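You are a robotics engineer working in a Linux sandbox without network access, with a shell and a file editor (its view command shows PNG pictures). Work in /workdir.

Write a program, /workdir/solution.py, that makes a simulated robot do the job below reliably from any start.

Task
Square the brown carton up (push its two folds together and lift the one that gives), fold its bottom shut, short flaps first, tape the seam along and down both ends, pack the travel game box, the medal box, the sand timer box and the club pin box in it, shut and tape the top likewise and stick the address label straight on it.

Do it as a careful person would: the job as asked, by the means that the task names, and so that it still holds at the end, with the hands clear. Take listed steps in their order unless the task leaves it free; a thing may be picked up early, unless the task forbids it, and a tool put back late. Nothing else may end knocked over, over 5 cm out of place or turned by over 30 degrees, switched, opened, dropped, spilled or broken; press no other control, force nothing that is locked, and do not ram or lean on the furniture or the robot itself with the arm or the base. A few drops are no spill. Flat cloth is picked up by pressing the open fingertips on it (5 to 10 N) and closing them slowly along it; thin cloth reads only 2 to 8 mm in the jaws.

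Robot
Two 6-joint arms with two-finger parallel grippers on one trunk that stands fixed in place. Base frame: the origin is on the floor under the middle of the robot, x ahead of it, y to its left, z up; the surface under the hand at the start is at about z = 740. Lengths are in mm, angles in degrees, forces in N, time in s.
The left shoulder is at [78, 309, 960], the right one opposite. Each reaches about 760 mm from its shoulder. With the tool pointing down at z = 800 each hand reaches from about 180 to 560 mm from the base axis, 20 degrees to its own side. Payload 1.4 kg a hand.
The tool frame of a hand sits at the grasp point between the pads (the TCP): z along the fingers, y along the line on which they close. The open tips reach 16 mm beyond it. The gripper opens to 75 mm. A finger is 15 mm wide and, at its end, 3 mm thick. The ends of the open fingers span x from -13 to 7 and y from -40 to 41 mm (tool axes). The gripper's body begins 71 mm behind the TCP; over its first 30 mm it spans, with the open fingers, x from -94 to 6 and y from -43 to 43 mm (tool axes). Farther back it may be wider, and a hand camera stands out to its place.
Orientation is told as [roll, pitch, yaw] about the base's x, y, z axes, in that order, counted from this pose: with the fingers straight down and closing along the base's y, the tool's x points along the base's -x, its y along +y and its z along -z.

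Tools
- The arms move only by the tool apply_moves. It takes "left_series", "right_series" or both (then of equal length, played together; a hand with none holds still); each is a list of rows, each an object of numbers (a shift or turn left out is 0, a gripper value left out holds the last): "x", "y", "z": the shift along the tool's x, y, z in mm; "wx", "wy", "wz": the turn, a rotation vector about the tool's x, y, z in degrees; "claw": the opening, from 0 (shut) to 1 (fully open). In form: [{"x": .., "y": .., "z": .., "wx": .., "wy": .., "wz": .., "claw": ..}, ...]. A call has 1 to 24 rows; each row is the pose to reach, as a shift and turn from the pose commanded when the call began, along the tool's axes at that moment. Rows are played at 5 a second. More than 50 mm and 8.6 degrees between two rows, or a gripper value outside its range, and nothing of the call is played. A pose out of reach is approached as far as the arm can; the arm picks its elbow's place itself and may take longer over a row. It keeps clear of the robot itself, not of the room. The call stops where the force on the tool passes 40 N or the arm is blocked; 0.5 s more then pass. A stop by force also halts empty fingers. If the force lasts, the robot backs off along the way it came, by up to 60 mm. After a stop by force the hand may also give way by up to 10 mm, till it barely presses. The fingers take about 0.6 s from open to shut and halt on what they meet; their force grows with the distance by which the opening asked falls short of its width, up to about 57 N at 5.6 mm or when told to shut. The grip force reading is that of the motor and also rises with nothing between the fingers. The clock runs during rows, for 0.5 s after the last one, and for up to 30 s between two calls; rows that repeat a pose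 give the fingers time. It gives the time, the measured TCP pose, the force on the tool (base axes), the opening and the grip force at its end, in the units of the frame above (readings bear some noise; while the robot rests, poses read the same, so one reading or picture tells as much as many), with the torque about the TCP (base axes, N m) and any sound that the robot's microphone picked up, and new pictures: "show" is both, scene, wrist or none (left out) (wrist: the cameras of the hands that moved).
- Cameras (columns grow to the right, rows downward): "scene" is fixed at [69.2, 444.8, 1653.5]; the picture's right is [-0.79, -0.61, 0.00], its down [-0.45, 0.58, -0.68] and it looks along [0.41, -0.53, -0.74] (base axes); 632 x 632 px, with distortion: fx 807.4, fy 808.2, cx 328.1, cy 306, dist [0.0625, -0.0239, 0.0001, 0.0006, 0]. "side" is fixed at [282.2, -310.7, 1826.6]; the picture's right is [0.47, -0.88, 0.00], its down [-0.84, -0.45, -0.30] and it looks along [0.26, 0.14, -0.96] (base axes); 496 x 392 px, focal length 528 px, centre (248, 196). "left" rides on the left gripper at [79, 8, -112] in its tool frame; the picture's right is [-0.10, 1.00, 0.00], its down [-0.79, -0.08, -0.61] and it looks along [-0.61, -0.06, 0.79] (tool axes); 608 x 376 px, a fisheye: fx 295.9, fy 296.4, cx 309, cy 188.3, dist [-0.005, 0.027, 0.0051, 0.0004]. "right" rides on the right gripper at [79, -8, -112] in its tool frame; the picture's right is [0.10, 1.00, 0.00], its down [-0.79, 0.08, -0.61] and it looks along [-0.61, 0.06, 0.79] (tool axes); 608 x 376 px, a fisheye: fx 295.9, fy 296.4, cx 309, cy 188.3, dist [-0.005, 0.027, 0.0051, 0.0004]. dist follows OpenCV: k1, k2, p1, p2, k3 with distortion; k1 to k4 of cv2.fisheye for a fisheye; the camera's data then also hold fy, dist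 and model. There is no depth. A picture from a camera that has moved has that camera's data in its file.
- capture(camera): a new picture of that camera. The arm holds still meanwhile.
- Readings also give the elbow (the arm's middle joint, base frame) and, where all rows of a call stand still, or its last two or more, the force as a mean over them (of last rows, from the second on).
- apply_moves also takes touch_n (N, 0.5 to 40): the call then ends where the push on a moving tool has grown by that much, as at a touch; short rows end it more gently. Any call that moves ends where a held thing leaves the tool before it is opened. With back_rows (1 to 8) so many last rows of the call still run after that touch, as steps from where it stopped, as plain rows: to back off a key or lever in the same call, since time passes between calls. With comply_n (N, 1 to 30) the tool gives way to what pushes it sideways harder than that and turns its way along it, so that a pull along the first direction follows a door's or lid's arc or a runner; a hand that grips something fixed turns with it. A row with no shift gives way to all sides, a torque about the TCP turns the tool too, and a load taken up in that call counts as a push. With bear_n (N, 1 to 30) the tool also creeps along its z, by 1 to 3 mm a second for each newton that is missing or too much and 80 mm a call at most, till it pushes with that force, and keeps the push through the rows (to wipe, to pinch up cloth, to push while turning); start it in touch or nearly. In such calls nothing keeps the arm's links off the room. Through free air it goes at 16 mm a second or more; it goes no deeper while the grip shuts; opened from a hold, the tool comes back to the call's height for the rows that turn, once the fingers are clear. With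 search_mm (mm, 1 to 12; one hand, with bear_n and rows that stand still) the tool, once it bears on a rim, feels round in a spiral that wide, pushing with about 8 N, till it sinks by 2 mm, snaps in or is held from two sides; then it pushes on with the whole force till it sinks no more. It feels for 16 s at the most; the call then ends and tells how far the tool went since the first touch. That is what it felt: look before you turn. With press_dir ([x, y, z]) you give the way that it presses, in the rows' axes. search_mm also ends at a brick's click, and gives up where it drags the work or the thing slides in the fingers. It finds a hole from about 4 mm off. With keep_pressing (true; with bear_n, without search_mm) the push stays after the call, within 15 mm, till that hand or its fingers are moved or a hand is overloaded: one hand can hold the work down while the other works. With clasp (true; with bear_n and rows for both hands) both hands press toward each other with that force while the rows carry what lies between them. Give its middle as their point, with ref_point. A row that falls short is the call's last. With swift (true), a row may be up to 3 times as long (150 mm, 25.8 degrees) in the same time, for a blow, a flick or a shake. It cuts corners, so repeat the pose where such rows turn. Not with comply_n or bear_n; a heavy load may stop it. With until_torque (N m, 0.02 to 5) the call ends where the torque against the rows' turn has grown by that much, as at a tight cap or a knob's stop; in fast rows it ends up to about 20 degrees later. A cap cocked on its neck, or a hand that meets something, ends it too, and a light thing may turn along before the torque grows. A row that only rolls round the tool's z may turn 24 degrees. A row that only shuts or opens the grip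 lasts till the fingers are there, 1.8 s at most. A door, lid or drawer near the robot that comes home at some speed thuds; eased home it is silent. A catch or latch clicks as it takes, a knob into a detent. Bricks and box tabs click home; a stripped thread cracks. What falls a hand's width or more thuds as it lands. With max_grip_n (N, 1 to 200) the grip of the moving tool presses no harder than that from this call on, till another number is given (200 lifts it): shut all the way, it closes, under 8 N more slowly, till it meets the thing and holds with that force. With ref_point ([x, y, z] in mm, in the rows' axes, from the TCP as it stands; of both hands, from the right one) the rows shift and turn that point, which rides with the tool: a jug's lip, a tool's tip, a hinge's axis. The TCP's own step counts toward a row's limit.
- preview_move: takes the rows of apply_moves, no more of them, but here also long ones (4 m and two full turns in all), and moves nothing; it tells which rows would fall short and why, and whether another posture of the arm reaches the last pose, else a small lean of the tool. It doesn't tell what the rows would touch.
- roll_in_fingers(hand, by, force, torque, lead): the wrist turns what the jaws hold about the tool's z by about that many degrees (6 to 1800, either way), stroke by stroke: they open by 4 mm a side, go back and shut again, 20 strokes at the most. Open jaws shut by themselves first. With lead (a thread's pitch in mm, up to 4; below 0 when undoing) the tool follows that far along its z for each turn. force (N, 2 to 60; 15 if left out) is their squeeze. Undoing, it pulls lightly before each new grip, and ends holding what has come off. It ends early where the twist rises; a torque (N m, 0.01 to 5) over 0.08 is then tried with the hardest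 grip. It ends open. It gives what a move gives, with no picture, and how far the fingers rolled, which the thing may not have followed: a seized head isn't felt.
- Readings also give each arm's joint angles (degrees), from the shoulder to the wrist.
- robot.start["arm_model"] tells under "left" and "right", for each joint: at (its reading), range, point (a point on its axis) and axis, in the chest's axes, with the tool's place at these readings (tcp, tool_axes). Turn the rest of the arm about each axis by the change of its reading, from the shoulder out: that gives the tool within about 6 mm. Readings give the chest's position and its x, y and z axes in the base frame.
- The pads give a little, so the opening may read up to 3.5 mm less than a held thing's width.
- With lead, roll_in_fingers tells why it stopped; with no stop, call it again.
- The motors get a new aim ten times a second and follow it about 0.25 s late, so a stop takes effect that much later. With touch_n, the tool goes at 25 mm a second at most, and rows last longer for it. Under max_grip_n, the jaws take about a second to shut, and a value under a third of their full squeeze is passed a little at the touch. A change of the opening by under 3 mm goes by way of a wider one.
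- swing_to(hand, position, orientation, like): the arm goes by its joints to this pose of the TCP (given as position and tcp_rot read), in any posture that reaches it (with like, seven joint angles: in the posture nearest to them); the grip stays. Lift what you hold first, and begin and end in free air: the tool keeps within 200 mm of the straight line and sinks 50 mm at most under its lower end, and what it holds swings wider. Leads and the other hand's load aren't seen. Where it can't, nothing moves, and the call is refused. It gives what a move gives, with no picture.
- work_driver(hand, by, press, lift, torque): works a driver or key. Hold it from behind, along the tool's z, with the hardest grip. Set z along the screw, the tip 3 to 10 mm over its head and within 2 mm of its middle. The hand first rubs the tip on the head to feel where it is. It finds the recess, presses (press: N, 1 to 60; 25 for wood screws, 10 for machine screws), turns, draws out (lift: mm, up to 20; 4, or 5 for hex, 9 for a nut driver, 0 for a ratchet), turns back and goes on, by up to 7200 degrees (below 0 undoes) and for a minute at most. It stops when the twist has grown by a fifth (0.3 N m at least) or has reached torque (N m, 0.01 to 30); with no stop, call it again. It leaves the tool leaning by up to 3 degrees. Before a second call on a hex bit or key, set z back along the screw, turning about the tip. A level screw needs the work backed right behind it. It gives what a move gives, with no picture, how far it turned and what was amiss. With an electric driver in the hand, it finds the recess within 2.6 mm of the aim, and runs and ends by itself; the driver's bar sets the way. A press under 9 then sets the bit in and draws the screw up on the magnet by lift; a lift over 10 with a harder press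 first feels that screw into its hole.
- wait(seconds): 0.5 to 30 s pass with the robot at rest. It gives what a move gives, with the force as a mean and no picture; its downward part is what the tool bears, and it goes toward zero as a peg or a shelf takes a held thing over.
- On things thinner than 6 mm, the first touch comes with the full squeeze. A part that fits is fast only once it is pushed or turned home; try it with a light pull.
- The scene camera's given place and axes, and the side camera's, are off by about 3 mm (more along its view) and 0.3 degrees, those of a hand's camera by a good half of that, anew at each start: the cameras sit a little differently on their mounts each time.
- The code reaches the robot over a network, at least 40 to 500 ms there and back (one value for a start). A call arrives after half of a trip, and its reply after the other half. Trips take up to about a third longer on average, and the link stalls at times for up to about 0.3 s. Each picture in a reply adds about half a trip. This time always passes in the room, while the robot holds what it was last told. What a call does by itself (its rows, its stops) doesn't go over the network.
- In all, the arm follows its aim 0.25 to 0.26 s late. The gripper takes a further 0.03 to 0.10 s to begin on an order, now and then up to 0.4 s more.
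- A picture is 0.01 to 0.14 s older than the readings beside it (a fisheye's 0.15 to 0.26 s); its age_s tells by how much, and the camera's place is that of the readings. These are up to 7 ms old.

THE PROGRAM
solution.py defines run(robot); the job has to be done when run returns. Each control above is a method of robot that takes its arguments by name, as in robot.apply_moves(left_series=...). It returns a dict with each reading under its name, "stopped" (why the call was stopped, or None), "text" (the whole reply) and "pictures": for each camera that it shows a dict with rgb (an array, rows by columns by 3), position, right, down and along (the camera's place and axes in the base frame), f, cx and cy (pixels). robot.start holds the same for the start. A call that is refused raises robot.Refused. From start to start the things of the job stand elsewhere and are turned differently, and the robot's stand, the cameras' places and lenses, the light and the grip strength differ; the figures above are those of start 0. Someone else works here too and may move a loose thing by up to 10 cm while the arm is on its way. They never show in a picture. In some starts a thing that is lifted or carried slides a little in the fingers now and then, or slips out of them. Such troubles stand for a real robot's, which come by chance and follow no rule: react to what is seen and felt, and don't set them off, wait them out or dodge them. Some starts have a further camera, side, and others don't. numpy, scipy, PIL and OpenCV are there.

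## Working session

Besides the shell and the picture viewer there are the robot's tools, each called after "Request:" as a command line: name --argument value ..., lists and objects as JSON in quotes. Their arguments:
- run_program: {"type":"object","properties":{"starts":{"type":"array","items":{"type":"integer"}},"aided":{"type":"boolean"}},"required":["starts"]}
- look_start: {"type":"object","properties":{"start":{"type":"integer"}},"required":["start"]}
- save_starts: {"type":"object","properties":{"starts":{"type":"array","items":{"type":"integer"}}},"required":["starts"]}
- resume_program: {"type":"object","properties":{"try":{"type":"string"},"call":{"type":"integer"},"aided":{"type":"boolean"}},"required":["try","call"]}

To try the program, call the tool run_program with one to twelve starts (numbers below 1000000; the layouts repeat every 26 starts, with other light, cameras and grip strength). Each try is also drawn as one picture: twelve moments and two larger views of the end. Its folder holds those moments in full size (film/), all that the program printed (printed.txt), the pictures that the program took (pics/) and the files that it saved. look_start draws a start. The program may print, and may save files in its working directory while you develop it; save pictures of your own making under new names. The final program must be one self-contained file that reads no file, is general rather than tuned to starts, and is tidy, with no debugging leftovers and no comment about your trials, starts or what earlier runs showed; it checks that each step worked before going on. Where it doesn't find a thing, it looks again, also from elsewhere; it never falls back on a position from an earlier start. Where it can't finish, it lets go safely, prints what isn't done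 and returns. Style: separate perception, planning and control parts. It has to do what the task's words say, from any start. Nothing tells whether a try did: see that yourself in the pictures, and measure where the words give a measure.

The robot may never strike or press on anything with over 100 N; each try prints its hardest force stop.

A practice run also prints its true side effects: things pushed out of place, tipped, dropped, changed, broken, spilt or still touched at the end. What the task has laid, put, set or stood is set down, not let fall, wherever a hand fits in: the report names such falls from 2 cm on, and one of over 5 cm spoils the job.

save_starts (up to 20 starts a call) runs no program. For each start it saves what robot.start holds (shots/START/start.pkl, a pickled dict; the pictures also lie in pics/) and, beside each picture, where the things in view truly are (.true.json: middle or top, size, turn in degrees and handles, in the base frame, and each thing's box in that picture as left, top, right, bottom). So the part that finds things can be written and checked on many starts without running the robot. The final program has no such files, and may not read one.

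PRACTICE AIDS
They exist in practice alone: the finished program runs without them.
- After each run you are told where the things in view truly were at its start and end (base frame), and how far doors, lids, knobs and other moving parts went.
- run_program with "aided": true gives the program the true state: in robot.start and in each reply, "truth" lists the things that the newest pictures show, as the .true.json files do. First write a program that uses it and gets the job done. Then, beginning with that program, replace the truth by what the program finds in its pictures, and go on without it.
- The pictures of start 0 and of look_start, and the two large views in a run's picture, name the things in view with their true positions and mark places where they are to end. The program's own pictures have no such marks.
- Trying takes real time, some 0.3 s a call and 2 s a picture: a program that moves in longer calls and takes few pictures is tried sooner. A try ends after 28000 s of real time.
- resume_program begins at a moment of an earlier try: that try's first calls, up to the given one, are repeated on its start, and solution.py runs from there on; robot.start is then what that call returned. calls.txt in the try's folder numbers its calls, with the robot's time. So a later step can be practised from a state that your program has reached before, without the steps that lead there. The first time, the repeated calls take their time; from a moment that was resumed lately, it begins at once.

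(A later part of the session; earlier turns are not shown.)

```bash
cd /workdir; cat p/d_planning.py p/e_strokes.py
```

```text
# =============================================================================
# PLANNING: ways through free air
# =============================================================================
class Aim(namedtuple("Aim", "T force point", defaults=[np.zeros(3), TIP])):
    """A true pose of the tool, and the force that it is to put on the world at a point of its own."""

    def toward(self, other, share):
        return Aim(blend(self.T, other.T, share), self.force + share * (other.force - self.force),
                   self.point + share * (other.point - self.point))

    def pressing(self, force):
        return self._replace(force=np.asarray(force, float))

    def off(self, shift):
        """This aim shifted, with no force."""
        return Aim(shifted(self.T, shift), point=self.point)


JOINT_WEIGHT = vec(7, 7, 5, 4, 3, 1.7)                          # about the mm that a degree of each joint moves


def route(hand, start, goal, shape, boxes, other_arm, wanted=22.0):
    """Joint angles from start to goal whose straight connections keep clear of the boxes and the other arm."""
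    def room(q):
        return room_of(hand, q, shape, boxes, other_arm)

    def length(step):
        return norm(step * JOINT_WEIGHT)

    ends = np.array([start, goal])
    room_at_ends = room(ends)

    def free(a, b):
        q = np.linspace(a, b, int(length(b - a) / 20) + 2)
        needed = np.minimum(wanted, (room_at_ends - 1 + 0.1 * length(q[:, None] - ends)).min(1))
        return all(np.all(room(q[k::4]) >= needed[k::4]) for k in range(min(4, len(q))))

    def straightened(path):
        path = [q for a, b in zip(path, path[1:]) for q in np.linspace(a, b, 3, endpoint=False)] + [goal]
        short, k = [start], 0
        while k < len(path) - 1:
            k = next((j for j in range(len(path) - 1, k + 1, -1) if free(path[k], path[j])), k + 1)
            short.append(path[k])
        return short

    if free(start, goal):
        return [start, goal]
    random = np.random.default_rng(0)
    trees = [[start]], [[goal]]
    for i in range(3000):
        mine, theirs = trees[i % 2], trees[1 - i % 2]
        q = mine[random.integers(len(mine))][-1] + random.normal(size=6) * random.choice([12, 30, 60, 110]) / JOINT_WEIGHT
        if joint_margin(q) < 3:
            continue
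        stem, other = (min(tree, key=lambda branch: length(branch[-1] - q)) for tree in (mine, theirs))
        if free(stem[-1], q):
            mine.append(stem + [q])
            if free(q, other[-1]):
                return straightened(straightened((stem + [q] + other[::-1])[::1 if i % 2 == 0 else -1]))
    raise Trouble(f"the {hand} arm finds no free way")


# =============================================================================
# PLANNING: choosing how to hold the hand
# =============================================================================
DIRECTIONS_DOWN = vec(*[(tilt, azimuth) for tilt in range(0, 91, 10)
                        for azimuth in np.linspace(0, 360, max(1, round(36 * sin(tilt))), endpoint=False)]).T
ORIENTATIONS = (axes(mix(-Z, level(DIRECTIONS_DOWN[1]), DIRECTIONS_DOWN[0]), y=level(DIRECTIONS_DOWN[1] + 90))[:, None]
                @ np.array([rotation(roll * Z) for roll in range(0, 360, 15)])).reshape(-1, 3, 3)
ROOM_WANTED, ROOM_NEEDED, MARGIN_WANTED, MARGIN_NEEDED = 14.0, 5.0, 16.0, 4.0
EYE, SIGHT = vec(79, 0, -112), unit(vec(-0.49, 0, 0.87))        # a hand's camera, and its clearest line of sight


def turned(axis, degrees):
    """Rotations about an axis."""
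    return Rotation.from_rotvec(np.multiply.outer(degrees, axis), degrees=True).as_matrix()


def slant(R, direction):
    """The angle between the fingers and a direction."""
    return np.degrees(np.arccos(np.clip(R[..., 2] @ direction, -1, 1)))


def reach(p, R, point=TIP, force=0 * Z):
    """The aim that brings a point of the tool to p."""
    return Aim(pose(p - (R * point[..., None, :]).sum(-1), R), np.asarray(force, float), point)


def touch(p, R, way, force=0.0):
    """The aim at which the fingertips touch a surface at p, and press it this way."""
    return reach(p, R, TIP + np.clip(6 * way @ R, -1, 1) * vec(5.5, 3, 0), force * way)


def working_shape(hand, opening):
    """The hand's shape for a stroke: toward their tips, the fingers may come ever nearer to things."""
    fingers = np.vstack(finger_points(opening))
    fingers[:, 3] = -np.maximum(0, ROOM_WANTED - 0.2 * (TIP[2] - fingers[:, 2]))
    return np.vstack([fingers, palm_balls(hand, opening)])


Choice = namedtuple("Choice", "index cost arm")


def choose(hand, stages, cost, opening=0.0, other_arm=None, needed=ROOM_NEEDED):
    """The cheapest of many ways to do a stroke, allowing for joint limits and for room.

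    Each stage is an aim, which holds one pose for each way, and the boxes that are about then. The result also has
    the arm's balls at each stage, and other_arm is the same of the other arm.
    """
    q = joint_angles(hand, np.stack([aim.T for aim, _ in stages], 1))
    margin = joint_margin(q).min(1)
    cost = np.where(margin > MARGIN_NEEDED, cost + 1.5 * np.maximum(0, MARGIN_WANTED - margin), np.inf)
    order, shape = np.argsort(cost)[:np.isfinite(cost).sum()], working_shape(hand, opening)
    best, least = None, np.inf
    for first in range(0, len(order), 60):
        ways = order[first:first + 60]
        room = np.full(len(ways), ROOM_WANTED)
        for k, (_, boxes) in enumerate(stages):
            open_ = (room > needed) & (cost[ways] + 3 * (ROOM_WANTED - room) < least)
            ways, room = ways[open_], room[open_]
            if len(ways):
                others = () if other_arm is None else other_arm[k % len(other_arm)]
                room = np.minimum(room, room_of(hand, q[ways, k], shape, boxes, others))
        for way, total in zip(ways, np.where(room > needed, cost[ways] + 3 * (ROOM_WANTED - room), np.inf)):
            best, least = (way, total) if total < least else (best, least)
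    if best is None:
        raise Trouble(f"the {hand} hand has no room or no reach")
    #D LAST.append((hand, int(least), int(margin[best]), int(min(room_of(hand, q[best, k][None], shape, b, () if other_arm is None else other_arm[k % len(other_arm)])[0] for k, (_, b) in enumerate(stages)))))
    return Choice(best, least, whole_arm(hand, q[best], hand_balls(hand, opening)))


def cheapest(options, plan):
    """The option whose plan costs least, and that plan."""
    plans, trouble = [], Trouble("there is no way to do it")
    for option in options:
        try:
            plans.append((option, plan(option)))
        except Trouble as failure:
            trouble = failure
    if not plans:
        raise trouble
    return min(plans, key=lambda pair: pair[1].cost)


#D LAST = []
def viewpoint(hand, target, way, span, near, boxes, other_arm):
    """An aim from which a hand's camera sees the target from about this far and this way, near some joint angles."""
    R = ORIENTATIONS[ORIENTATIONS @ SIGHT @ way > cos(50)]
    R, spans = np.concatenate([R] * 3), np.repeat(span * vec(0.85, 1, 1.2), len(R))
    aim = Aim(pose(target - spans[:, None] * (R @ SIGHT) - R @ EYE, R))
    cost = (60 * (1 - R @ SIGHT @ way) + np.abs(spans / span - 1) * 30
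            + np.nan_to_num(norm((joint_angles(hand, aim.T) - near) * JOINT_WEIGHT)) / 25)
    wide = [box._replace(half=box.half + 30) for box in boxes if box is not TRUNK] + [TRUNK]
    return Aim(aim.T[choose(hand, [(aim, wide)], cost, FULL_OPENING, [other_arm], needed=12).index])


# =============================================================================
# PLANNING: strokes on the carton
# =============================================================================
TABLE_FRICTION = 0.27


def between(start, goal, share):
    """The carton part of the way from one place on the table to another."""
    x, y, _ = (1 - share) * start.centre + share * goal.centre
    return start.at(x, y, start.yaw + share * wrap(goal.yaw - start.yaw))


class Slide:
    """Two fingertips press on the flat carton and draw it over the table."""

    FORCE = 3.5

    def __init__(self, carton, goal, boxes):
        line = level(90 - wrap(goal.yaw - carton.yaw) / 2 - carton.yaw)
        self.spots = {hand: 85 * SIDE[hand] * line + 3 * Z for hand in HANDS}
        places = [between(carton, goal, share) for share in (0, 0.5, 1)]
        self.R, arm = {}, None
        for hand in HANDS:
            R = ORIENTATIONS[np.abs(slant(ORIENTATIONS, -Z) - 40) < 21]
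            stages = [(self.aim(hand, place, R=R).off(up * Z), boxes) for place in places for up in (0, 40)]
            choice = choose(hand, stages, np.abs(slant(R, -Z) - 35) / 3 + 25 * SIDE[hand] * R[:, 1, 2], other_arm=arm)
            self.R[hand], arm = R[choice.index], choice.arm

    def aim(self, hand, carton, before=None, R=None):
        aim = touch(apply(carton.T, self.spots[hand]), self.R[hand] if R is None else R, -Z, self.FORCE)
        if before is None:
            return aim
        way = unit(apply(carton.T, self.spots[hand]) - apply(before.T, self.spots[hand]))
        return aim.pressing(aim.force + TABLE_FRICTION * (self.FORCE + 0.5) * way)


class Squaring:
    """The left fingers stop the fold that lies on the table; the right ones push the other fold and lift it."""

    CHEEK, BACKED, OVER = 9.0, 100, 135
    FORCES = vec(2, 8, 12, 20, 30, 40, 50, 60, 70), vec(12, 22, 20, 16, 12, 9, 7, 6, 5)

    def __init__(self, carton, boxes):
        lean, flip = grid(range(-20, 51, 5), (-1, 1))
        self.style, self.cost, arm = {}, 0.0, None
        for hand in ("right", "left"):
            skews = (2, 45, 90, self.BACKED) + ((self.OVER,) if hand == "right" else ())
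            stages = [(self.aim(hand, carton, skew, style=(lean, flip)), boxes + carton.skewed(skew).boxes()) for skew in skews]
            choice = choose(hand, stages, np.abs(lean - 5) / 3, other_arm=arm)
            self.style[hand], arm = (lean[choice.index], flip[choice.index]), choice.arm
            self.cost += choice.cost

    @staticmethod
    def folds(carton, skew):
        """The inner corners of the left fold and of the right one."""
        corner = vec(LENGTH / 2 + WIDTH / 2 * cos(skew), 0, WIDTH / 2 * sin(skew))
        return apply(carton.skewed(skew).T, [-corner, corner])

    def aim(self, hand, carton, skew, share=1.0, style=None):
        """The aim at this skew, with a share of the force that it takes."""
        lean, flip = style or self.style[hand]
        along, (low, high) = carton.T[:3, 0], self.folds(carton, skew)
        way = unit(low - high)
        force = share * np.interp(skew, *self.FORCES) * way
        tilt = np.interp(skew, (40, 80), (33, 48)) if hand == "left" else np.interp(skew, (15, 90), (5, -25))
        R = turned(along, lean) @ axes(mix(-Z, SIDE[hand] * along, tilt), y=np.multiply.outer(flip, along))
        if hand == "left":
            foot = touch(low - 6 * along - BOARD * Z, R, -Z)
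            return foot.pressing(-force * [1, 1, 0] * (skew <= 90) - 3 * Z)
        cheek = vec(-1.5, 0, self.CHEEK) - 5 * np.multiply.outer(flip, Y)
        if skew > 90:
            return reach(high + along + 3 * Z, R, cheek, share * (-0.7 * along - np.interp(skew, (100, 115), (4.5, 3)) * Z))
        return reach(high - BOARD * way + 2.5 * Z * (skew <= 10), R, cheek, force - share * Z * (skew > 25))


class Carry:
    """The hands clasp the carton by its short walls: two left fingertips steer it, the right tip is a pivot."""

    FORCE, OPENING, LIFT = 5.0, 60.0, 16.0

    def __init__(self, carton, goal, roll, boxes):
        self.goal, self.roll = goal, roll
        path = self.path(carton)
        places = [path[0], *path[1:-1:4], path[-1]]
        spin, tilt = grid(range(0, 360, 15), range(-50, 51, 10))
        line = mix(Y, Z, spin)
        options = {"left": axes(mix(X, np.cross(X, line), tilt), y=line),
                   "right": ORIENTATIONS[np.abs(slant(ORIENTATIONS, -between(carton, goal, 0.5).T[:3, 0]) - 45) < 22]}
        costs = {"left": np.abs(tilt) / 4,
                 "right": sum(np.abs(slant(options["right"], -place.T[:3, 0]) - 45) for place in (carton, goal)) / 4}
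        self.R, self.cost, arm = {}, 0.0, None
        for hand, R in options.items():
            stages = [(self.aim(hand, place, R=R), boxes + place.boxes()) for place in places]
            stages += [(self.aim(hand, place, back=30, R=R), boxes) for place in (path[0], path[-1])]
            choice = choose(hand, stages, costs[hand], self.OPENING * (hand == "left"), arm)
            self.R[hand], arm = R[choice.index], choice.arm
            self.cost += choice.cost

    def path(self, carton):
        """The carton on its way: lifted, moved while it rolls, and set down."""
        places = []
        for share in np.linspace(0, 1, 13):
            T = between(carton, self.goal, share).T @ pose(R=rotation(-self.roll * share * X))
            lowest = min(box.T[2, 3] - np.abs(box.T[2, :3]) @ box.half for box in carton.changed(T=T).boxes())
            places.append(carton.changed(T=shifted(T, (TABLE + self.LIFT - lowest) * Z)))
        return [carton, *places, carton.changed(T=shifted(places[-1].T, -(self.LIFT + 3) * Z))]

    def aim(self, hand, carton, share=0.0, back=0.0, R=None):
        R = self.R[hand] if R is None else R
        way = SIDE[hand] * carton.T[:3, 0]
        aim = touch(carton.centre - (HALF_LENGTH + back) * way, carton.T[:3, :3] @ R if hand == "left" else R, way)
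        return aim.pressing(share * (self.FORCE * way + 0.6 * Z))


class Folding:
    """One hand folds a flap while the other backs the carton from the opposite side.

    One of them, the fork, uses both open fingertips so that the carton cannot swing round. It folds last.
    """

    RADIUS = 61.0

    def __init__(self, carton, walls, boxes):
        self.wall = dict(zip(HANDS, walls))
        self.fork, self.torque, self.last = ("left", 290.0, 100) if walls == SHORT else ("right", 430.0, 90)
        self.opening = {self.fork: FULL_OPENING, OTHER[self.fork]: 0.0}
        self.backing_height = {self.fork: 25.0, OTHER[self.fork]: -12.0}
        self.style, arm = {}, None
        for hand in (self.fork, OTHER[self.fork]):
            def stages(style, *moments):
                return [(self.aim(hand, carton, angle, radius, back=back, style=style),
                         boxes + carton.folded([self.wall[hand]], angle).boxes()) for angle, radius, back in moments]

            inward = carton.flap_point(self.wall[hand], 0, 0)[2]
            tilt, flip = grid(range(30, 71, 5), (-1, 1))
            R = axes(mix(-Z, inward, tilt), y=np.multiply.outer(flip, np.cross(Z, inward)))
            R = R if hand == self.fork else ORIENTATIONS[slant(ORIENTATIONS, inward) < 95]
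            cost = np.abs(slant(R, inward) - 42) / 3 + np.abs(slant(R, -Z) - 48) / 3
            ending = stages((R, 0 * R[:, 0]), (self.last, None, 0), (75, None, 0))
            last = R[choose(hand, ending, cost, self.opening[hand], arm and arm[:1]).index]
            turns = rotation_vector(last.T @ R)
            cost = np.abs(slant(R, inward) - 40) / 2 + norm(turns) / 4
            moments = (0, None, 0), (0, None, 25), (30, None, 0), (55, None, 0), (0, self.backing_height[hand], 0)
            choice = choose(hand, stages((last, turns), *moments), cost, self.opening[hand], arm)
            self.style[hand], arm = (last, turns[choice.index]), [choice.arm[4]] * 4 + [choice.arm[3]]

    def aim(self, hand, carton, angle, radius=None, force=0.0, back=0.0, style=None):
        last, turn = style or self.style[hand]
        R = last @ Rotation.from_rotvec(turn * np.interp(angle, (25, 80), (1, 0)), degrees=True).as_matrix()
        p, _, way = carton.flap_point(self.wall[hand], angle, radius or self.RADIUS)
        return touch(p - back * way, R, way, force)

    def aims(self, pusher, carton, angle, share=0.0, back=0.0):
        force, backer = share * self.torque / self.RADIUS, OTHER[pusher]
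        return {pusher: self.aim(pusher, carton, angle, force=force, back=back),
                backer: self.aim(backer, carton, 0, self.backing_height[backer], 0.9 * force * max(0, cos(angle)), back)}


class Creasing:
    """The fingers straddle a short wall, take its flap down and pinch it toward the wall, so that it stays folded."""

    WIDE, DEPTH, ABOVE = 64.0, 36.0, 64.0

    def __init__(self, carton, wall, boxes, arms):
        self.wall = wall
        options = grid(range(-40, 41, 5), (-1, 1), range(-40, 41, 10))
        about = boxes + [box for name, box in zip(carton.panels(), carton.boxes()) if name not in (wall, (wall, UPPER))]
        stages = [(self.aim(carton, height, self.WIDE, 8, style=options), about) for height in (-self.DEPTH, self.ABOVE)]
        cost = np.abs(options[0]) / 4 + np.abs(options[2]) / 4
        self.hand, choice = cheapest(HANDS, lambda hand: choose(hand, stages, cost, self.WIDE, [arms[OTHER[hand]]]))
        self.style = [option[choice.index] for option in options]

    def aim(self, carton, height, opening, gap=0.0, force=0.0, style=None):
        """The aim with the tips at this height over the hinge and the outer finger this gap from the wall."""
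        lean, flip, aside = style or self.style
        hinge, _, inward = carton.flap_point(self.wall, 0, 0)
        R = turned(inward, lean) @ axes(-Z, y=np.multiply.outer(flip, inward))
        p = hinge + height * Z + (opening / 2 - gap) * inward + np.multiply.outer(aside, carton.T[:3, 1])
        return reach(p, R, force=-force * Z)


class Holding:
    """The left hand keeps the lid down and the carton in its place for taping."""

    def __init__(self, carton, boxes):
        tilt, flip = grid(range(30, 66, 5), (-1, 1))
        R = axes(mix(-Z, carton.T[:3, 0], tilt), y=np.multiply.outer(flip, carton.T[:3, 1]))
        stages = [(self.across(carton, up, R=R), boxes + carton.folded(WALLS, 90).boxes()) for up in (0, 70)]
        self.R = R[choose("left", stages, np.abs(tilt - 47) / 2, FULL_OPENING).index]

    def across(self, carton, up=0.0, force=0.0, R=None):
        """A fingertip on each long flap, near the end at which the tape arrives last."""
        return touch(lid_point(carton, -75, 0, up), self.R if R is None else R, -Z, force)

    def plan_aside(self, carton, boxes, gun_arm):
        R = ORIENTATIONS[(slant(ORIENTATIONS, -Z) > 35) & (slant(ORIENTATIONS, -Z) < 81)]
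        index, *spots = grid(range(len(R)), (-20, 10, 40), (56,))
        R = R[index.astype(int)]
        stages = [(self.aside(carton, up, style=(R, *spots)), boxes + carton.folded(WALLS, 90).boxes()) for up in (0, 25)]
        cost = slant(R, -Z) / 10 + np.abs(spots[0]) / 10
        i = choose("left", stages, cost, other_arm=[gun_arm], needed=3).index
        self.style = R[i], *[spot[i] for spot in spots]

    def aside(self, carton, up=0.0, force=0.0, style=None):
        """The shut fingertips on the far flap, beside the tape's way."""
        R, along, across = style or self.style
        return touch(lid_point(carton, along, across, up), R, -Z, force)


def lid_point(carton, along, across, up=0.0):
    offset = np.multiply.outer(along, carton.T[:3, 0]) + np.multiply.outer(across, carton.T[:3, 1])
    return vec(*carton.centre[:2], carton.lid + up) + offset


def roller_aim(carton, grasp, along, up, lean, force=(0.0, 0.0)):
    """The aim that puts the roller of the held gun over the seam. Along and force are counted toward the left.

    With no lean the gun hangs straight down; with a lean its handle trails.
    """
    way = -carton.T[:3, 0]
    x, y = -mix(Z, way, lean), mix(-way, Z, lean)
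    R = np.column_stack([x, y, np.cross(x, y)]) @ grasp[:3, :3]
    return reach(lid_point(carton, -along, 0, up), R, apply(inv(grasp), Gun.ROLLER), force[0] * way + force[1] * Z)
```

```bash
cd /workdir; cat p/f_placing.py; cat exp/patch.py; cat L.sh
```

```text
# =============================================================================
# PLANNING: picking and placing
# =============================================================================
TAPING_GRASP = pose([-55, -17, -3], axes(mix(-Z, X, 30), y=-Y))
Grasps = namedtuple("Grasps", "T cost width")                   # poses of the tool in a thing's frame
Goals = namedtuple("Goals", "paths cost")                       # for each goal, a thing's poses on its way down
Transfer = namedtuple("Transfer", "hand grasp width path cost")


def grasps_of(thing):
    """From above, leaning about the line on which the fingers close; the gun by its handle, close to its weight."""
    if isinstance(thing, Gun):
        lean, flip = grid(range(20, 51, 5), (-1, 1))
        T = pose([-50, -17, -3], axes(mix(-Z, X, lean), y=np.multiply.outer(flip, Y)))
        return Grasps(T, np.abs(lean - 28) / 5, np.full(len(T), Gun.HANDLE_WIDTH))
    turn, lean, offset = grid((0, 90, 180, 270), range(-55, 56, 5), (-0.3, -0.15, 0, 0.15, 0.3))
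    width, length = thing.size[np.int32(turn % 180 == 0)], thing.size[np.int32(turn % 180 != 0)]
    tips = (offset * (length - 30) + 8 * sin(lean))[:, None] * level(turn) + (thing.size[2] / 2 - 16) * Z
    T = reach(tips, axes(mix(-Z, level(turn), lean), y=level(turn + 90))).T
    cost = np.abs(lean) / 6 + np.abs(offset) * 10 + np.maximum(0, width - 53) * 2
    return Grasps(T[width < 62], cost[width < 62], width[width < 62])


def body(thing):
    """Balls that stand for a thing, in its own frame."""
    if isinstance(thing, Gun):
        return Gun.BALLS
    radius = max(thing.parts()[0].half[2], 8.0)
    x, y = grid(*[np.linspace(-h, h, int(h / 9) + 2) for h in thing.parts()[0].half[:2] - radius + 3])
    return np.column_stack([x, y, 0 * x, 0 * x + radius])


def onto_table(places, cost):
    return Goals(np.stack([shifted(places, 45 * Z), places], 1), cost)


def transfer(thing, goals, boxes, arms, hands=HANDS, grasps=None, needed=ROOM_NEEDED):
    """How one hand best takes a thing to one of the goals. A thing with no pose may lie anywhere."""
    grasps = grasps or grasps_of(thing)
    lifts = [] if thing.T is None else [thing.T, shifted(thing.T, 45 * Z)]

    def plan(option):
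        hand, width = option
        reachable = grasps.width == width
        for T in lifts:
            reachable &= joint_margin(joint_angles(hand, T @ grasps.T)) > MARGIN_NEEDED
        k, g = (index.astype(int) for index in grid(np.flatnonzero(reachable), range(len(goals.paths))))
        if not len(k):
            raise Trouble(f"the {hand} hand has no reach")
        stages = [(Aim(T @ grasps.T[k]), boxes) for T in lifts + list(np.swapaxes(goals.paths[g], 0, 1))[::-1]]
        choice = choose(hand, stages, grasps.cost[k] + goals.cost[g], width + 8, [arms[OTHER[hand]]], needed)
        return Transfer(hand, grasps.T[k[choice.index]], width, goals.paths[g[choice.index]], choice.cost)

    return cheapest(itertools.product(hands, set(grasps.width)), plan)[1]


def free_places(thing, xs, ys, yaws, table, boxes, room):
    """Level poses at which a thing would lie on bare table, clear of some boxes."""
    x, y, yaw = grid(xs, ys, yaws)
    T = pose(np.column_stack([x, y, 0 * x + thing.centre[2]]), turned(Z, yaw))
    balls = placed(T, body(thing))
    rim = balls[..., :3] + (balls[..., 3:] + 12) * unit(balls[..., :3] - T[:, None, :3, 3])
    return T[table.holds(rim) & (room_to_boxes(balls, [box for box in boxes if box is not TABLE_TOP]) > room)]


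def suited(places, hand, grasp, opening, boxes, count):
    """Of some places, those at which a hand can use a grasp with the most ease."""
    q = joint_angles(hand, places @ grasp)
    margin = np.minimum(joint_margin(q), joint_margin(joint_angles(hand, shifted(places @ grasp, 70 * Z))))
    places, q, margin = (values[margin > MARGIN_NEEDED + 4] for values in (places, q, margin))
    if not len(places):
        raise Trouble("there is no free place in reach")
    room = room_of(hand, q, working_shape(hand, opening), [box for box in boxes if box is not TABLE_TOP])
    cost = np.maximum(0, 25 - margin) + 3 * np.maximum(0, ROOM_WANTED - room)
    best = np.argsort(cost)[:count]
    return places[best], cost[best]


def parking(item, table, boxes, keep_out, arms):
    """A transfer that takes an item out of the way."""
    places = free_places(item, range(260, 600, 25), range(-50, 420, 25), range(0, 180, 30), table, boxes + keep_out, 28)
    cost = norm(places[:, :2, 3] - [390, 130]) / 15
    return transfer(item, onto_table(places[np.argsort(cost)[:80]], np.sort(cost)[:80]), boxes, arms)


def turning_gun(gun, table, boxes, keep_out, arms):
    """A transfer that lays the gun so that the right hand can take it for taping."""
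    places = free_places(gun, range(380, 620, 30), range(-720, -400, 25), range(10, 100, 8), table, boxes + keep_out, 20)
    places, cost = suited(places, "right", TAPING_GRASP, 50, boxes, 150)
    cost = cost + distance(places, gun.T) / 40 + angle_between(places, gun.T) / 10
    return transfer(gun, onto_table(places, cost), boxes, arms, ["right"])


# Where each item goes: what it lies on, and its place across the carton. All keep to the middle of its length,
# out of the short flaps' way.
SLOTS = {"travel game box": (None, 31.0), "medal box": ("travel game box", 34.0),
         "sand timer box": (None, -30.0), "club pin box": ("sand timer box", -30.0)}


def into_carton(item, carton, packed):
    """Goals in an item's slot. The hand comes down in the middle and swings the item out toward the long wall."""
    below, across = SLOTS[item.name]
    floor = TABLE + 2 * BOARD
    if below in packed:
        floor = packed[below].centre[2] + packed[below].size[2] / 2
        across += np.clip(apply(inv(carton.T), packed[below].centre)[1] - SLOTS[below][1], -12, 12)
    along, inset, tilt = grid((0, 4, 8), (0, 3, 6), (0, 5, 10, 14))
    side, rise = np.sign(across), floor + item.size[2] / 2 + item.size[1] / 2 * sin(tilt)
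    over = carton.lid + FLAP + 12 - floor
    path = []
    for up, share, ease in ((over, 0, 8), (0.7 * over, 0, 0), (0.43 * over, 0.45, 0), (0.19 * over, 0.9, 0), (0, 1, 0)):
        p = lid_point(carton, along, (across - side * inset) * share) * [1, 1, 0] + np.multiply.outer(rise + up, Z)
        path.append(pose(p, carton.T[:3, :3] @ turned(X, side * tilt * share + ease)))
    return Goals(np.stack(path, 1), along / 2 + 2.2 * inset + tilt / 2)


def packing(item, carton, packed, table, boxes, arms):
    """The transfer that packs an item, or else one that lays it where a hand can take it for that; and which it is."""
    goals, grasps = into_carton(item, carton, packed), grasps_of(item)
    grasps = Grasps(*(field[grasps.width == item.size[1]] for field in grasps))
    about = boxes + carton.boxes()
    ideal = transfer(item.changed(T=None), goals, about, arms, grasps=grasps, needed=0)
    try:
        direct = transfer(item, goals, about, arms, grasps=grasps, needed=0)
        if direct.cost < ideal.cost + 14:
            return direct, True
    except Trouble:
        pass
    places = free_places(item, range(240, 560, 20), range(-420, 200, 20), range(0, 360, 15), table, about, 25)
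    places, cost = suited(places[places[:, 1, 3] > min(item.centre[1], 0) - 120], ideal.hand, ideal.grasp, 75, about, 120)
    return transfer(item, onto_table(places, cost), about, arms), False


class Labelling:
    """The left hand takes the label by its free end and lays it on the near flap; the right one presses it on."""

    BITE, OPENING, ACROSS = 16.0, 22.0, -40.0

    def __init__(self, label, carton, boxes):
        options = grid(range(-40, 41, 10), range(15, 36, 5), (-1, 1))
        about = boxes + carton.boxes()
        stages = [(self.take(label.T, back, options), about) for back in (0, 45)]
        stages += [(self.take(shifted(label.T, 60 * Z), 30, options), about), (self.lay(carton, 8, style=options), about)]
        choice = choose("left", stages, np.abs(options[0]) / 2 + np.abs(options[1] - 20), self.OPENING, needed=2)
        self.style = [option[choice.index] for option in options]
        R = ORIENTATIONS[slant(ORIENTATIONS, -Z) < 51]
        stages = [(self.press(carton, along, 0, up, R=R), about) for along, up in ((30, 0), (30, 40))]
        self.R = R[choose("right", stages, np.abs(slant(R, -Z) - 20) / 3, other_arm=choice.arm[3:]).index]

    def take(self, T, back=0.0, style=None, steeper=0.0):
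        """The aim at which the fingers have the free end of a label at T between them, or are back from there."""
        swing, pitch, flip = style or self.style
        R = axes(mix(level(swing), -Z, pitch), y=np.multiply.outer(flip, Z))
        R = T[:3, :3] @ rotation(steeper * Y) @ R
        return reach(apply(T, [self.BITE - Label.HALF[0] - back, 0, 0]), R)

    def goal(self, carton):
        return pose(lid_point(carton, 0, self.ACROSS), carton.T[:3, :3])

    def lay(self, carton, up, back=0.0, style=None):
        return self.take(shifted(self.goal(carton), up * Z), back, style, steeper=15)

    def press(self, carton, along, across, up=0.0, force=0.0, R=None):
        return touch(apply(self.goal(carton), [along, across, up]), self.R if R is None else R, -Z, force)


# =============================================================================
# PLANNING: where to work
# =============================================================================
def zone(carton, left, right, near, far, height=200.0):
    """A box on the table that reaches this far from the carton's middle."""
    middle = pose([(right - left) / 2, (far - near) / 2, 0])
    return Box(on_table(*carton.centre[:2], TABLE, carton.yaw) @ middle, vec((left + right) / 2, (near + far) / 2, height))


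def room_between(zones, boxes):
    """How far some zones are from the things that stand on the table."""
    x, y = grid(np.linspace(-1, 1, 17), np.linspace(-1, 1, 13))
    points = np.vstack([apply(T, np.column_stack([x, y, 0 * x]) * half + 15 * Z) for T, half, _ in zones])
    return room_to_boxes(np.column_stack([points, 0 * points[:, 0]]), [box for box in boxes if box is not TABLE_TOP])


def work_zone(place):
    return zone(place, 165, 175, 128, 128)


def work_place(carton, label, table, boxes):
    """The standing carton at a place where all the work on it is in reach."""
    x, y, yaw = grid(range(390, 481, 10), range(-290, -139, 15), (-62, -57, -52))
    standing = carton.skewed(90).rolled()
    for i in np.argsort(np.hypot(1.3 * (x - 415), y + 170) + 3 * np.abs(yaw + 57)):
        place = standing.at(x[i], y[i], yaw[i])
        if x[i] > table.edge + 88 and room_between([zone(place, 120, 120, 115, 115)], boxes) > 5:
            upright = place.folded(WALLS, 90, LOWER).resting()
            try:
                Labelling(label, upright.folded(WALLS, 90), boxes)
                for stage in (place, upright):
                    Folding(stage.folded(SHORT, 90), LONG, boxes)
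                    Folding(stage, SHORT, boxes)
                return place
            except Trouble:
                continue
    raise Trouble("there is no room to work")


def squaring_zones(carton, flat, place):
    """What the carton and the fingers pass over on the way to the squaring place, there, and on to the work place."""
    shares = np.linspace(0, 1, 5)
    return ([zone(between(carton, flat, share), 188, 188, 126, 126) for share in shares[1:]] + [zone(flat, 300, 205, 126, 126)]
            + [zone(between(flat.skewed(90), place, share), 115, 115, 135, 135) for share in shares[:-1]])


def squaring_place(carton, place, table, boxes):
    """The flat carton where it can be squared up: where it lies, if that will do, or else as near as may be."""
    dx, dy, yaw = grid(range(-120, 41, 20), range(-120, 81, 20), (carton.yaw, -90, -80, -70, -60))
    effort = np.hypot(dx, dy) + 2 * np.abs(wrap(yaw - carton.yaw))
    for i in np.argsort(effort)[:400]:
        flat = carton.at(carton.centre[0] + dx[i], carton.centre[1] + dy[i], yaw[i])
        folds = Squaring.folds(flat, 2)
        zones = squaring_zones(carton, flat, place)
        if not -104 < flat.yaw < -55 or folds[:, 0].min() < table.edge + 70 or room_between(zones[4 * (effort[i] == 0):], boxes) < 4:
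            continue
        try:
            if Squaring(flat, boxes).cost + Carry(flat.skewed(90), place, 90, boxes).cost < 55:
                return flat
        except Trouble:
            continue
    raise Trouble("there is no room to square the carton")


def _carry(self, roll):
    arms, plan = self.arms, Carry(self.carton, self.place, roll, self.boxes(CARTON))
    self.approach(CARTON, {hand: plan.aim(hand, self.carton, back=30) for hand in HANDS}, {"left": plan.OPENING, "right": 0})
    start, path = self.carton, plan.path(self.carton)
    log(plan.R)
    arms.settle({hand: plan.aim(hand, start, back=12) for hand in HANDS})
    arms.move({hand: [plan.aim(hand, start, back=2), plan.aim(hand, start, 1)] for hand in HANDS}, step=5, rest=1)
    for k in range(1, len(path), 2):
        arms.move({hand: [plan.aim(hand, place, 1) for place in path[k:k+2]] for hand in HANDS}, step=15, rest=1)
        arms.look("scene", "right"); log(k, path[min(k+1,len(path)-1)].centre, *[(arms.miss(h), arms.push(h)) for h in HANDS]); log("    ", truth_of("carton"))
Job.carry = _carry
#!/bin/bash
# L.sh [run-number] [grep -v pattern]: logs of all tries of a run
n=${1:-$(ls /workdir/runs | tail -1 | cut -c1-3)}
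for d in /workdir/runs/$(printf %03d $((10#$n)))_*; do echo "#### $(basename $d)"; grep -Ev "${2:-^$}" $d/log.txt | sed 's/array//g; s/  */ /g' | cut -c1-${W:-230} | tail -${N:-200}; done
```

```bash
cd /workdir; W=200 ./L.sh 45 'locate|truth|slide|travel|held|miss \[|width' | grep -v "^\[1[0-9]\] \(travel\|medal\|sand\|club\|address\|tape\)" | head -110; cat pu.py
```

```text
#### 045_start26
[0] == 0 find the things t=0
[25] carton (([ 532.9, -302.4, 746.1]), -92.1)
[25] tape gun (([ 561. , -588.6, 769. ]), 9.4)
[25] address label (([677.3, 66.7, 813.3]), -0.8)
[25] medal box (([727.6, -48.2, 753. ]), 168.2)
[25] sand timer box (([404.6, 111.2, 757. ]), 119.3)
[25] club pin box (([564.3, 43.5, 752. ]), 130.8)
[25] edge 340.0 walls [865, 865, 865, 830, 830, 830, 830, 835, 835, 870] [ 0.7 0.8 0.3 -2.2 1.4 1.6] [-1.3 -0.1 -0. 0.4 -0.9 1.6]
[25] done, cpu 12
[25] == 1 make room t=52
[25] place [ 430. -170. 865.] -57.00000000000001 flat [ 532.9 -302.4 746.1] -90.0
[36] done, cpu 2
[36] == 2 square the carton up t=78
[44] rise {'left': np.float64(-6.733526441056483), 'right': np.float64(-0.19848588016554913)}
[47] square (2,) (([ 4.6, 5. , -2.5]), ([ 0.3, -11.6, -2.6])) (([ 0.8, -13.5, -0.2]), ([ 0.1, 10. , -0.3]))
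[48] square (5,) (([ 5.9, 7.6, -3.2]), ([ -0.4, -15.5, -1.8])) (([ 1.2, -15.2, 3. ]), ([-0.1, 14.7, 0. ]))
[49] TEXT ['stopped in row 2 (left hand): the arm was blocked (hand on something outside); the commanded pose is now the measured one']
[49] FAILED d: [both[hand] for both in series] for hand in HANDS}, step=8)
 ~~~~~~~~~^^^^^^^^^^^^^^^^^^^^^^^^^^^^^^^^^^^^^^^^^^^^^^^^^^^^^^^^^^^^^^^^^^^
 File "solution.py", line 1750, in move
 self.play({hand: path[1:] + path[-1:] * rest for hand, path in paths.items()}, openings, **options)
 ~~~~~~~~~^^^^^^^^^^^^^^^^^^^^^^^^^^^^^^^^^^^^^^^^^^^^^^^^^^^^^^^^^^^^^^^^^^^^^^^^^^^^^^^^^^^^^^^^^^
 File "solution.py", line 1716, in play
 self.send({hand: series[first:first + 24] for hand, series in rows.items()}, openings or {}, options)
 ~~~~~~~~~^^^^^^^^^^^^^^^^^^^^^^^^^^^^^^^^^^^^^^^^^^^^^^^^^^^^^^^^^^^^^^^^^^^^^^^^^^^^^^^^^^^^^^^^^^^^
 File "solution.py", line 1734, in send
 raise Stopped(self.reading["stopped"] or "a row was out of reach")
<run_path>.Stopped: stopped in row 2 (left hand): the arm was blocked (hand on something outside); the commanded pose is now the measured one

#### 045_start27
[0] == 0 find the things t=0
[25] carton (([ 365.2, -267.1, 746.1]), -88.9)
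[25] tape gun (([ 523. , -596.2, 769. ]), 16.5)
[25] address label (([611.8, 94.8, 812.6]), 1.9)
[25] medal box (([475.3, 210.4, 753. ]), 76.4)
[25] sand timer box (([296.5, 216.4, 757. ]), 98.9)
[25] club pin box (([326.7, 77.4, 752. ]), 4.8)
[25] edge 250.0 walls [870, 800, 750, 745, 745, 740, 725, 720, 720, 715, 715, 715, 875] [ 0.1 0.9 -0.2 -2.4 -0.9 3.2] [-0.6 0.2 0. -1.3 0.6 0.2]
[25] done, cpu 12
[25] == 1 make room t=46
[25] place [ 410. -170. 865.] -57.00000000000001 flat [ 365.2 -267.1 746.1] -88.90593890376014
[25] done, cpu 1
[25] == 2 square the carton up t=46
[33] rise {'left': np.float64(-5.1480131570142476), 'right': np.float64(-2.611212732920876)}
[36] square (2,) (([-1.4, 3.2, -2.4]), ([ 0.4, -11. , -2.2])) (([ 2.7, -13.9, -0.2]), ([-0.7, 9.6, -0.5]))
[37] square (5,) (([-0.9, 4.4, -2.4]), ([ 0.5, -15.3, -1.7])) (([ 2.6, -16. , 1.2]), ([-1. , 14.2, -0.2]))
[38] square (8,) (([-1.3, 6.3, -3.5]), ([ 0.6, -19.8, -1.1])) (([ 2.3, -16.9, 1.3]), ([-1.3, 19.1, -1.1]))
[39] square (12, 20) (([-1.4, 3.7, -2.1]), ([ 0.5, -14.7, -2.1])) (([ 0.2, -9.7, 4.1]), ([-1.1, 14.2, 0.4]))
[40] square (30, 40, 50) (([-1.1, 1.7, -0.5]), ([ 0.1, -5.8, -2.9])) (([-4.8, 18.3, -3.4]), ([-0.3, 10.6, -3.2]))
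[41] square (60, 70, 80, 90) (([-1.1, -1.6, -0.4]), ([ 0. , -4.4, -3.4])) (([-0.6, -7.4, 0.8]), ([ 0.1, 2. , -5.4]))
[42] square (100,) (([-1.4, -2.6, 0.7]), ([-0.2, -0.6, -3.5])) (([-1.7, 2.8, -0.3]), ([-0.2, 1.5, -4.1]))
[44] over [-0.6 2.9 -0.7] [ 0.2 1.5 -2. ]
[52] done, cpu 3
[52] == 3 stand it bottom up t=125
[60] clasp (([ 0.3, 4.3, -5.1]), ([ 0.4, -4.7, -0. ])) (([-0.7, -2.5, -2.9]), ([-0.1, 4.5, 0.2]))
[62] down (([-13. , 6.3, -17.8]), ([ 0.7, -0.8, -1.1])) (([ 11.6, -16.6, -10.3]), ([-0.6, 0.6, -0.6]))
[68] done, cpu 6
#### 045_start30
[0] == 0 find the things t=0
[25] carton (([ 500.3, -220.4, 746.1]), -9.2)
[25] tape gun (([ 607.9, -595.7, 769. ]), 9.0)
[25] address label (([591.6, 44.6, 812.2]), 3.4)
[25] medal box (([410.1, 3.7, 753. ]), 86.7)
[25] sand timer box (([379.1, 94.5, 757. ]), 89.9)
[25] club pin box (([332.8, -16.6, 752. ]), 164.0)
[25] edge 250.0 walls [850, 800, 800, 800, 765, 740, 735, 735, 725, 725, 725, 755] [-0.7 1.1 -0.2 -2.1 -2.5 -0.4] [-0.4 -1.1 2.5 -4.3 -0.9 -0.3]
[25] done, cpu 12
[25] == 1 make room t=45
[25] place [ 410. -170. 865.] -57.00000000000001 flat [ 500.3 -220.4 746.1] -59.99999999999999
[113] done, cpu 7
[113] == 2 square the carton up t=155
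[114] FAILED proach(CARTON, {hand: plan.aim(hand, self.carton, skew).off(14 * outward[hand] + 40 * Z) for hand in HANDS},
 ~~~~~~~~~~~~~^^^^^^^^^^^^^^^^^^^^^^^^^^^^^^^^^^^^^^^^^^^^^^^^^^^^^^^^^^^^^^^^^^^^^^^^^^^^^^^^^^^^^^^^^^^^^^^^^^^^^^
 dict.fromkeys(HANDS, 0))
 ^^^^^^^^^^^^^^^^^^^^^^^^
 File "solution.py", line 1901, in approach
 self.place_hands(aims, openings)
 ~~~~~~~~~~~~~~~~^^^^^^^^^^^^^^^^
 File "solution.py", line 1897, in place_hands
 ~~~~~~~~~~~~~~~~^^^^^^^^^^^^^^^^^^^^^^^^^^^^^^^^^^^^^^^^^^^^^^^^
 ~~~~~~~^^^^^^^^^^^^^^^^^^^^^
 raise Trouble(f"a place is out of the {hand} arm's reach")
<run_path>.Trouble: a place is out of the right arm's reach

#### 045_start33
[0] == 0 find the things t=0
[25] carton (([ 408.8, -196. , 746.1]), -87.6)
[25] tape gun (([ 517.5, -468.9, 769. ]), 13.1)
[25] address label (([565. , 238.3, 814.1]), -14.7)
[25] medal box (([356.5, 71.7, 753. ]), 83.5)
[25] sand timer box (([365.1, 280.6, 757. ]), 18.8)
[25] club pin box (([349.8, 204.7, 752. ]), 80.3)
[25] edge 245.0 walls [860, 785, 715, 645, 635, 635, 630, 630, 625, 625, 625, 625, 625, 680, 730] [ 0.1 1.3 -0.2 -2.2 -0.9 -1.4] [ 0.4 -0.1 0.4 0.4 1.5 -1.5]
[25] done, cpu 12
[25] == 1 make room t=52
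[25] place [ 410. -170. 865.] -57.00000000000001 flat [ 408.8 -196. 746.1] -80.0
[47] FAILED e step()
 ~~~~^^
 File "solution.py", line 1983, in lay_out
 self.shift(name, parking(item, self.table, self.boxes(name), keep_out, self.both_arms()))
 ~~~~~~~~~~^^^^^^^^^^^^^^^^^^^^^^^^^^^^^^^^^^^^^^^^^^^^^^^^^^^^^^^^^^^^^^^^^^^^^^^^^^^^^^^
 File "solution.py", line 1956, in shift
 ~~~~~~~~~^^^^^^^^^^^^^^^^^^^^^^^^^^^^^^^^^^^^^^^^^^^^^^^^^^^^^
 File "solution.py", line 1907, in pick
 ~~~~~~~~~~~~~^^^^^^^^^^^^^^^^^^^^^^^^^^^^^^^^^^^^^^^^^^^^^^^^^^^^^^^^^^^^^^^^^^^^^^^^^^^^^^^^^^^^^^^^^^^^^^^^^^^^^^^^
 File "solution.py", line 1903, in approach
 raise Trouble(f"the {name} has moved")
<run_path>.Trouble: the medal box has moved

import sys,os,json,glob,pickle,time
for _f in sorted(glob.glob('/workdir/p/[a-y]_*.py')): exec(compile(open(_f).read(),_f,'exec'))
np.set_printoptions(precision=1,suppress=True,linewidth=180)
def show(ims,cols=2,scale=1):
    ims=[cv2.resize(i,None,fx=scale,fy=scale,interpolation=cv2.INTER_AREA if scale<1 else cv2.INTER_CUBIC) for i in ims]
    rows=[ims[i:i+cols] for i in range(0,len(ims),cols)]
    rows=[np.hstack([np.pad(i,((0,max(j.shape[0] for j in r)-i.shape[0]),(0,0),(0,0))) for i in r]) for r in rows]
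    W=max(r.shape[1] for r in rows)
    cv2.imwrite('/workdir/view/a.jpg',np.vstack([np.pad(r,((0,0),(0,W-r.shape[1]),(0,0))) for r in rows]),[cv2.IMWRITE_JPEG_QUALITY,90])
def overlay(v,things,zoom=1,mask=True,tag=''):
    im=cv2.resize(v.rgb[:,:,::-1].copy(),None,fx=zoom,fy=zoom,interpolation=cv2.INTER_CUBIC)
    if mask:
        cs,_=cv2.findContours(np.uint8(v.blind),cv2.RETR_LIST,cv2.CHAIN_APPROX_SIMPLE); cv2.drawContours(im,[(c*zoom).astype(np.int32) for c in cs],-1,(255,255,0),1)
    for t in things:
        if t is None: continue
        for u in (v.project(outline(t,v).points)+.5)*zoom-.5:
            if np.abs(u).max()<3000: cv2.circle(im,(int(u[0]*8),int(u[1]*8)),7,(255,0,255),-1,cv2.LINE_AA,3)
    cv2.putText(im,str(tag),(4,16),0,.55,(0,0,255),2)
    return im
def start_views(s,cams=('scene','side','left','right')):
    S=pickle.load(open(f'/workdir/shots/{s}/start.pkl','rb')); cal=Calibration()
    J={h:np.delete(S[h+'_joint angles'],2) for h in HANDS}
    return [View(c,S['pictures'][c],J,{h:(75,np.zeros((0,4))) for h in HANDS},cal) for c in cams]
def start_truth(s):
    T={}
    for c in ('scene','side','left','right'): T.update({t['name']:t for t in json.load(open(f'/workdir/shots/{s%26}/pics/000_{c}.true.json'))['things']})
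    return T
def true_place(T,n):
    if n not in T: return None
    t=T[n]; c=vec(*t['centre']); yaw=t['yaw']
    if n=='brown carton': c=c+75*level(yaw)
    if n=='address label': yaw+=90
    return c,yaw
def err(thing,T,n):
    if thing is None: return 'NONE'.ljust(12)
    p=true_place(T,n)
    if p is None: return '?'.ljust(12)
    d=thing.centre-p[0]; return f"{d[0]:3.0f},{d[1]:3.0f},{wrap(thing.yaw-p[1],180 if 'box' in n else 360):3.0f} "
def run_views(d,cal=None,fresh=False):
    d=glob.glob(f'/workdir/runs/{d}*')[0]; out=[]; f=open(d+'/views.pkl','rb'); metas=[]
    while True:
        try: metas.append(pickle.load(f))
        except EOFError: break
    files=sorted(p for p in glob.glob(d+'/pics/*.png') if not os.path.basename(p).startswith('000'))
    files.sort(key=lambda p:int(os.path.basename(p).split('_')[0]))
    for m,p in zip(metas,files[-len(metas):] if len(files)>=len(metas) else files):
        assert p.endswith(m['camera']+'.png'),(p,m['camera']); m['file']=p
    return metas
def load_view(m,cal=None):
    if cal is None: cal=Calibration(); cal.errors=dict(m['errors'])
    d=json.load(open(m['file'][:-4]+'.json')); d['rgb']=cv2.imread(m['file'])[:,:,::-1].copy()
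    return View(m['camera'],d,m['joints'],m['shapes'],cal)
def cached44(s):
    o=pickle.load(open('/workdir/cache44.pkl','rb'))[s]; M=run_views(f'044_start{s}'); cal=Calibration(); cal.errors=o['err']; V=[load_view(m,cal) for m in M]
    for v,e in zip(V,o['own']): v.own_error=e; v.update()
    return V,Carton(0,0,0).changed(T=o['c']),Gun(o['g']),Label(o['l'])
def exec_dev():
    for _f in sorted(glob.glob('/workdir/p/[a-y]_*.py')): exec(compile(open(_f).read().replace('#D ',''),_f,'exec'),globals())
```

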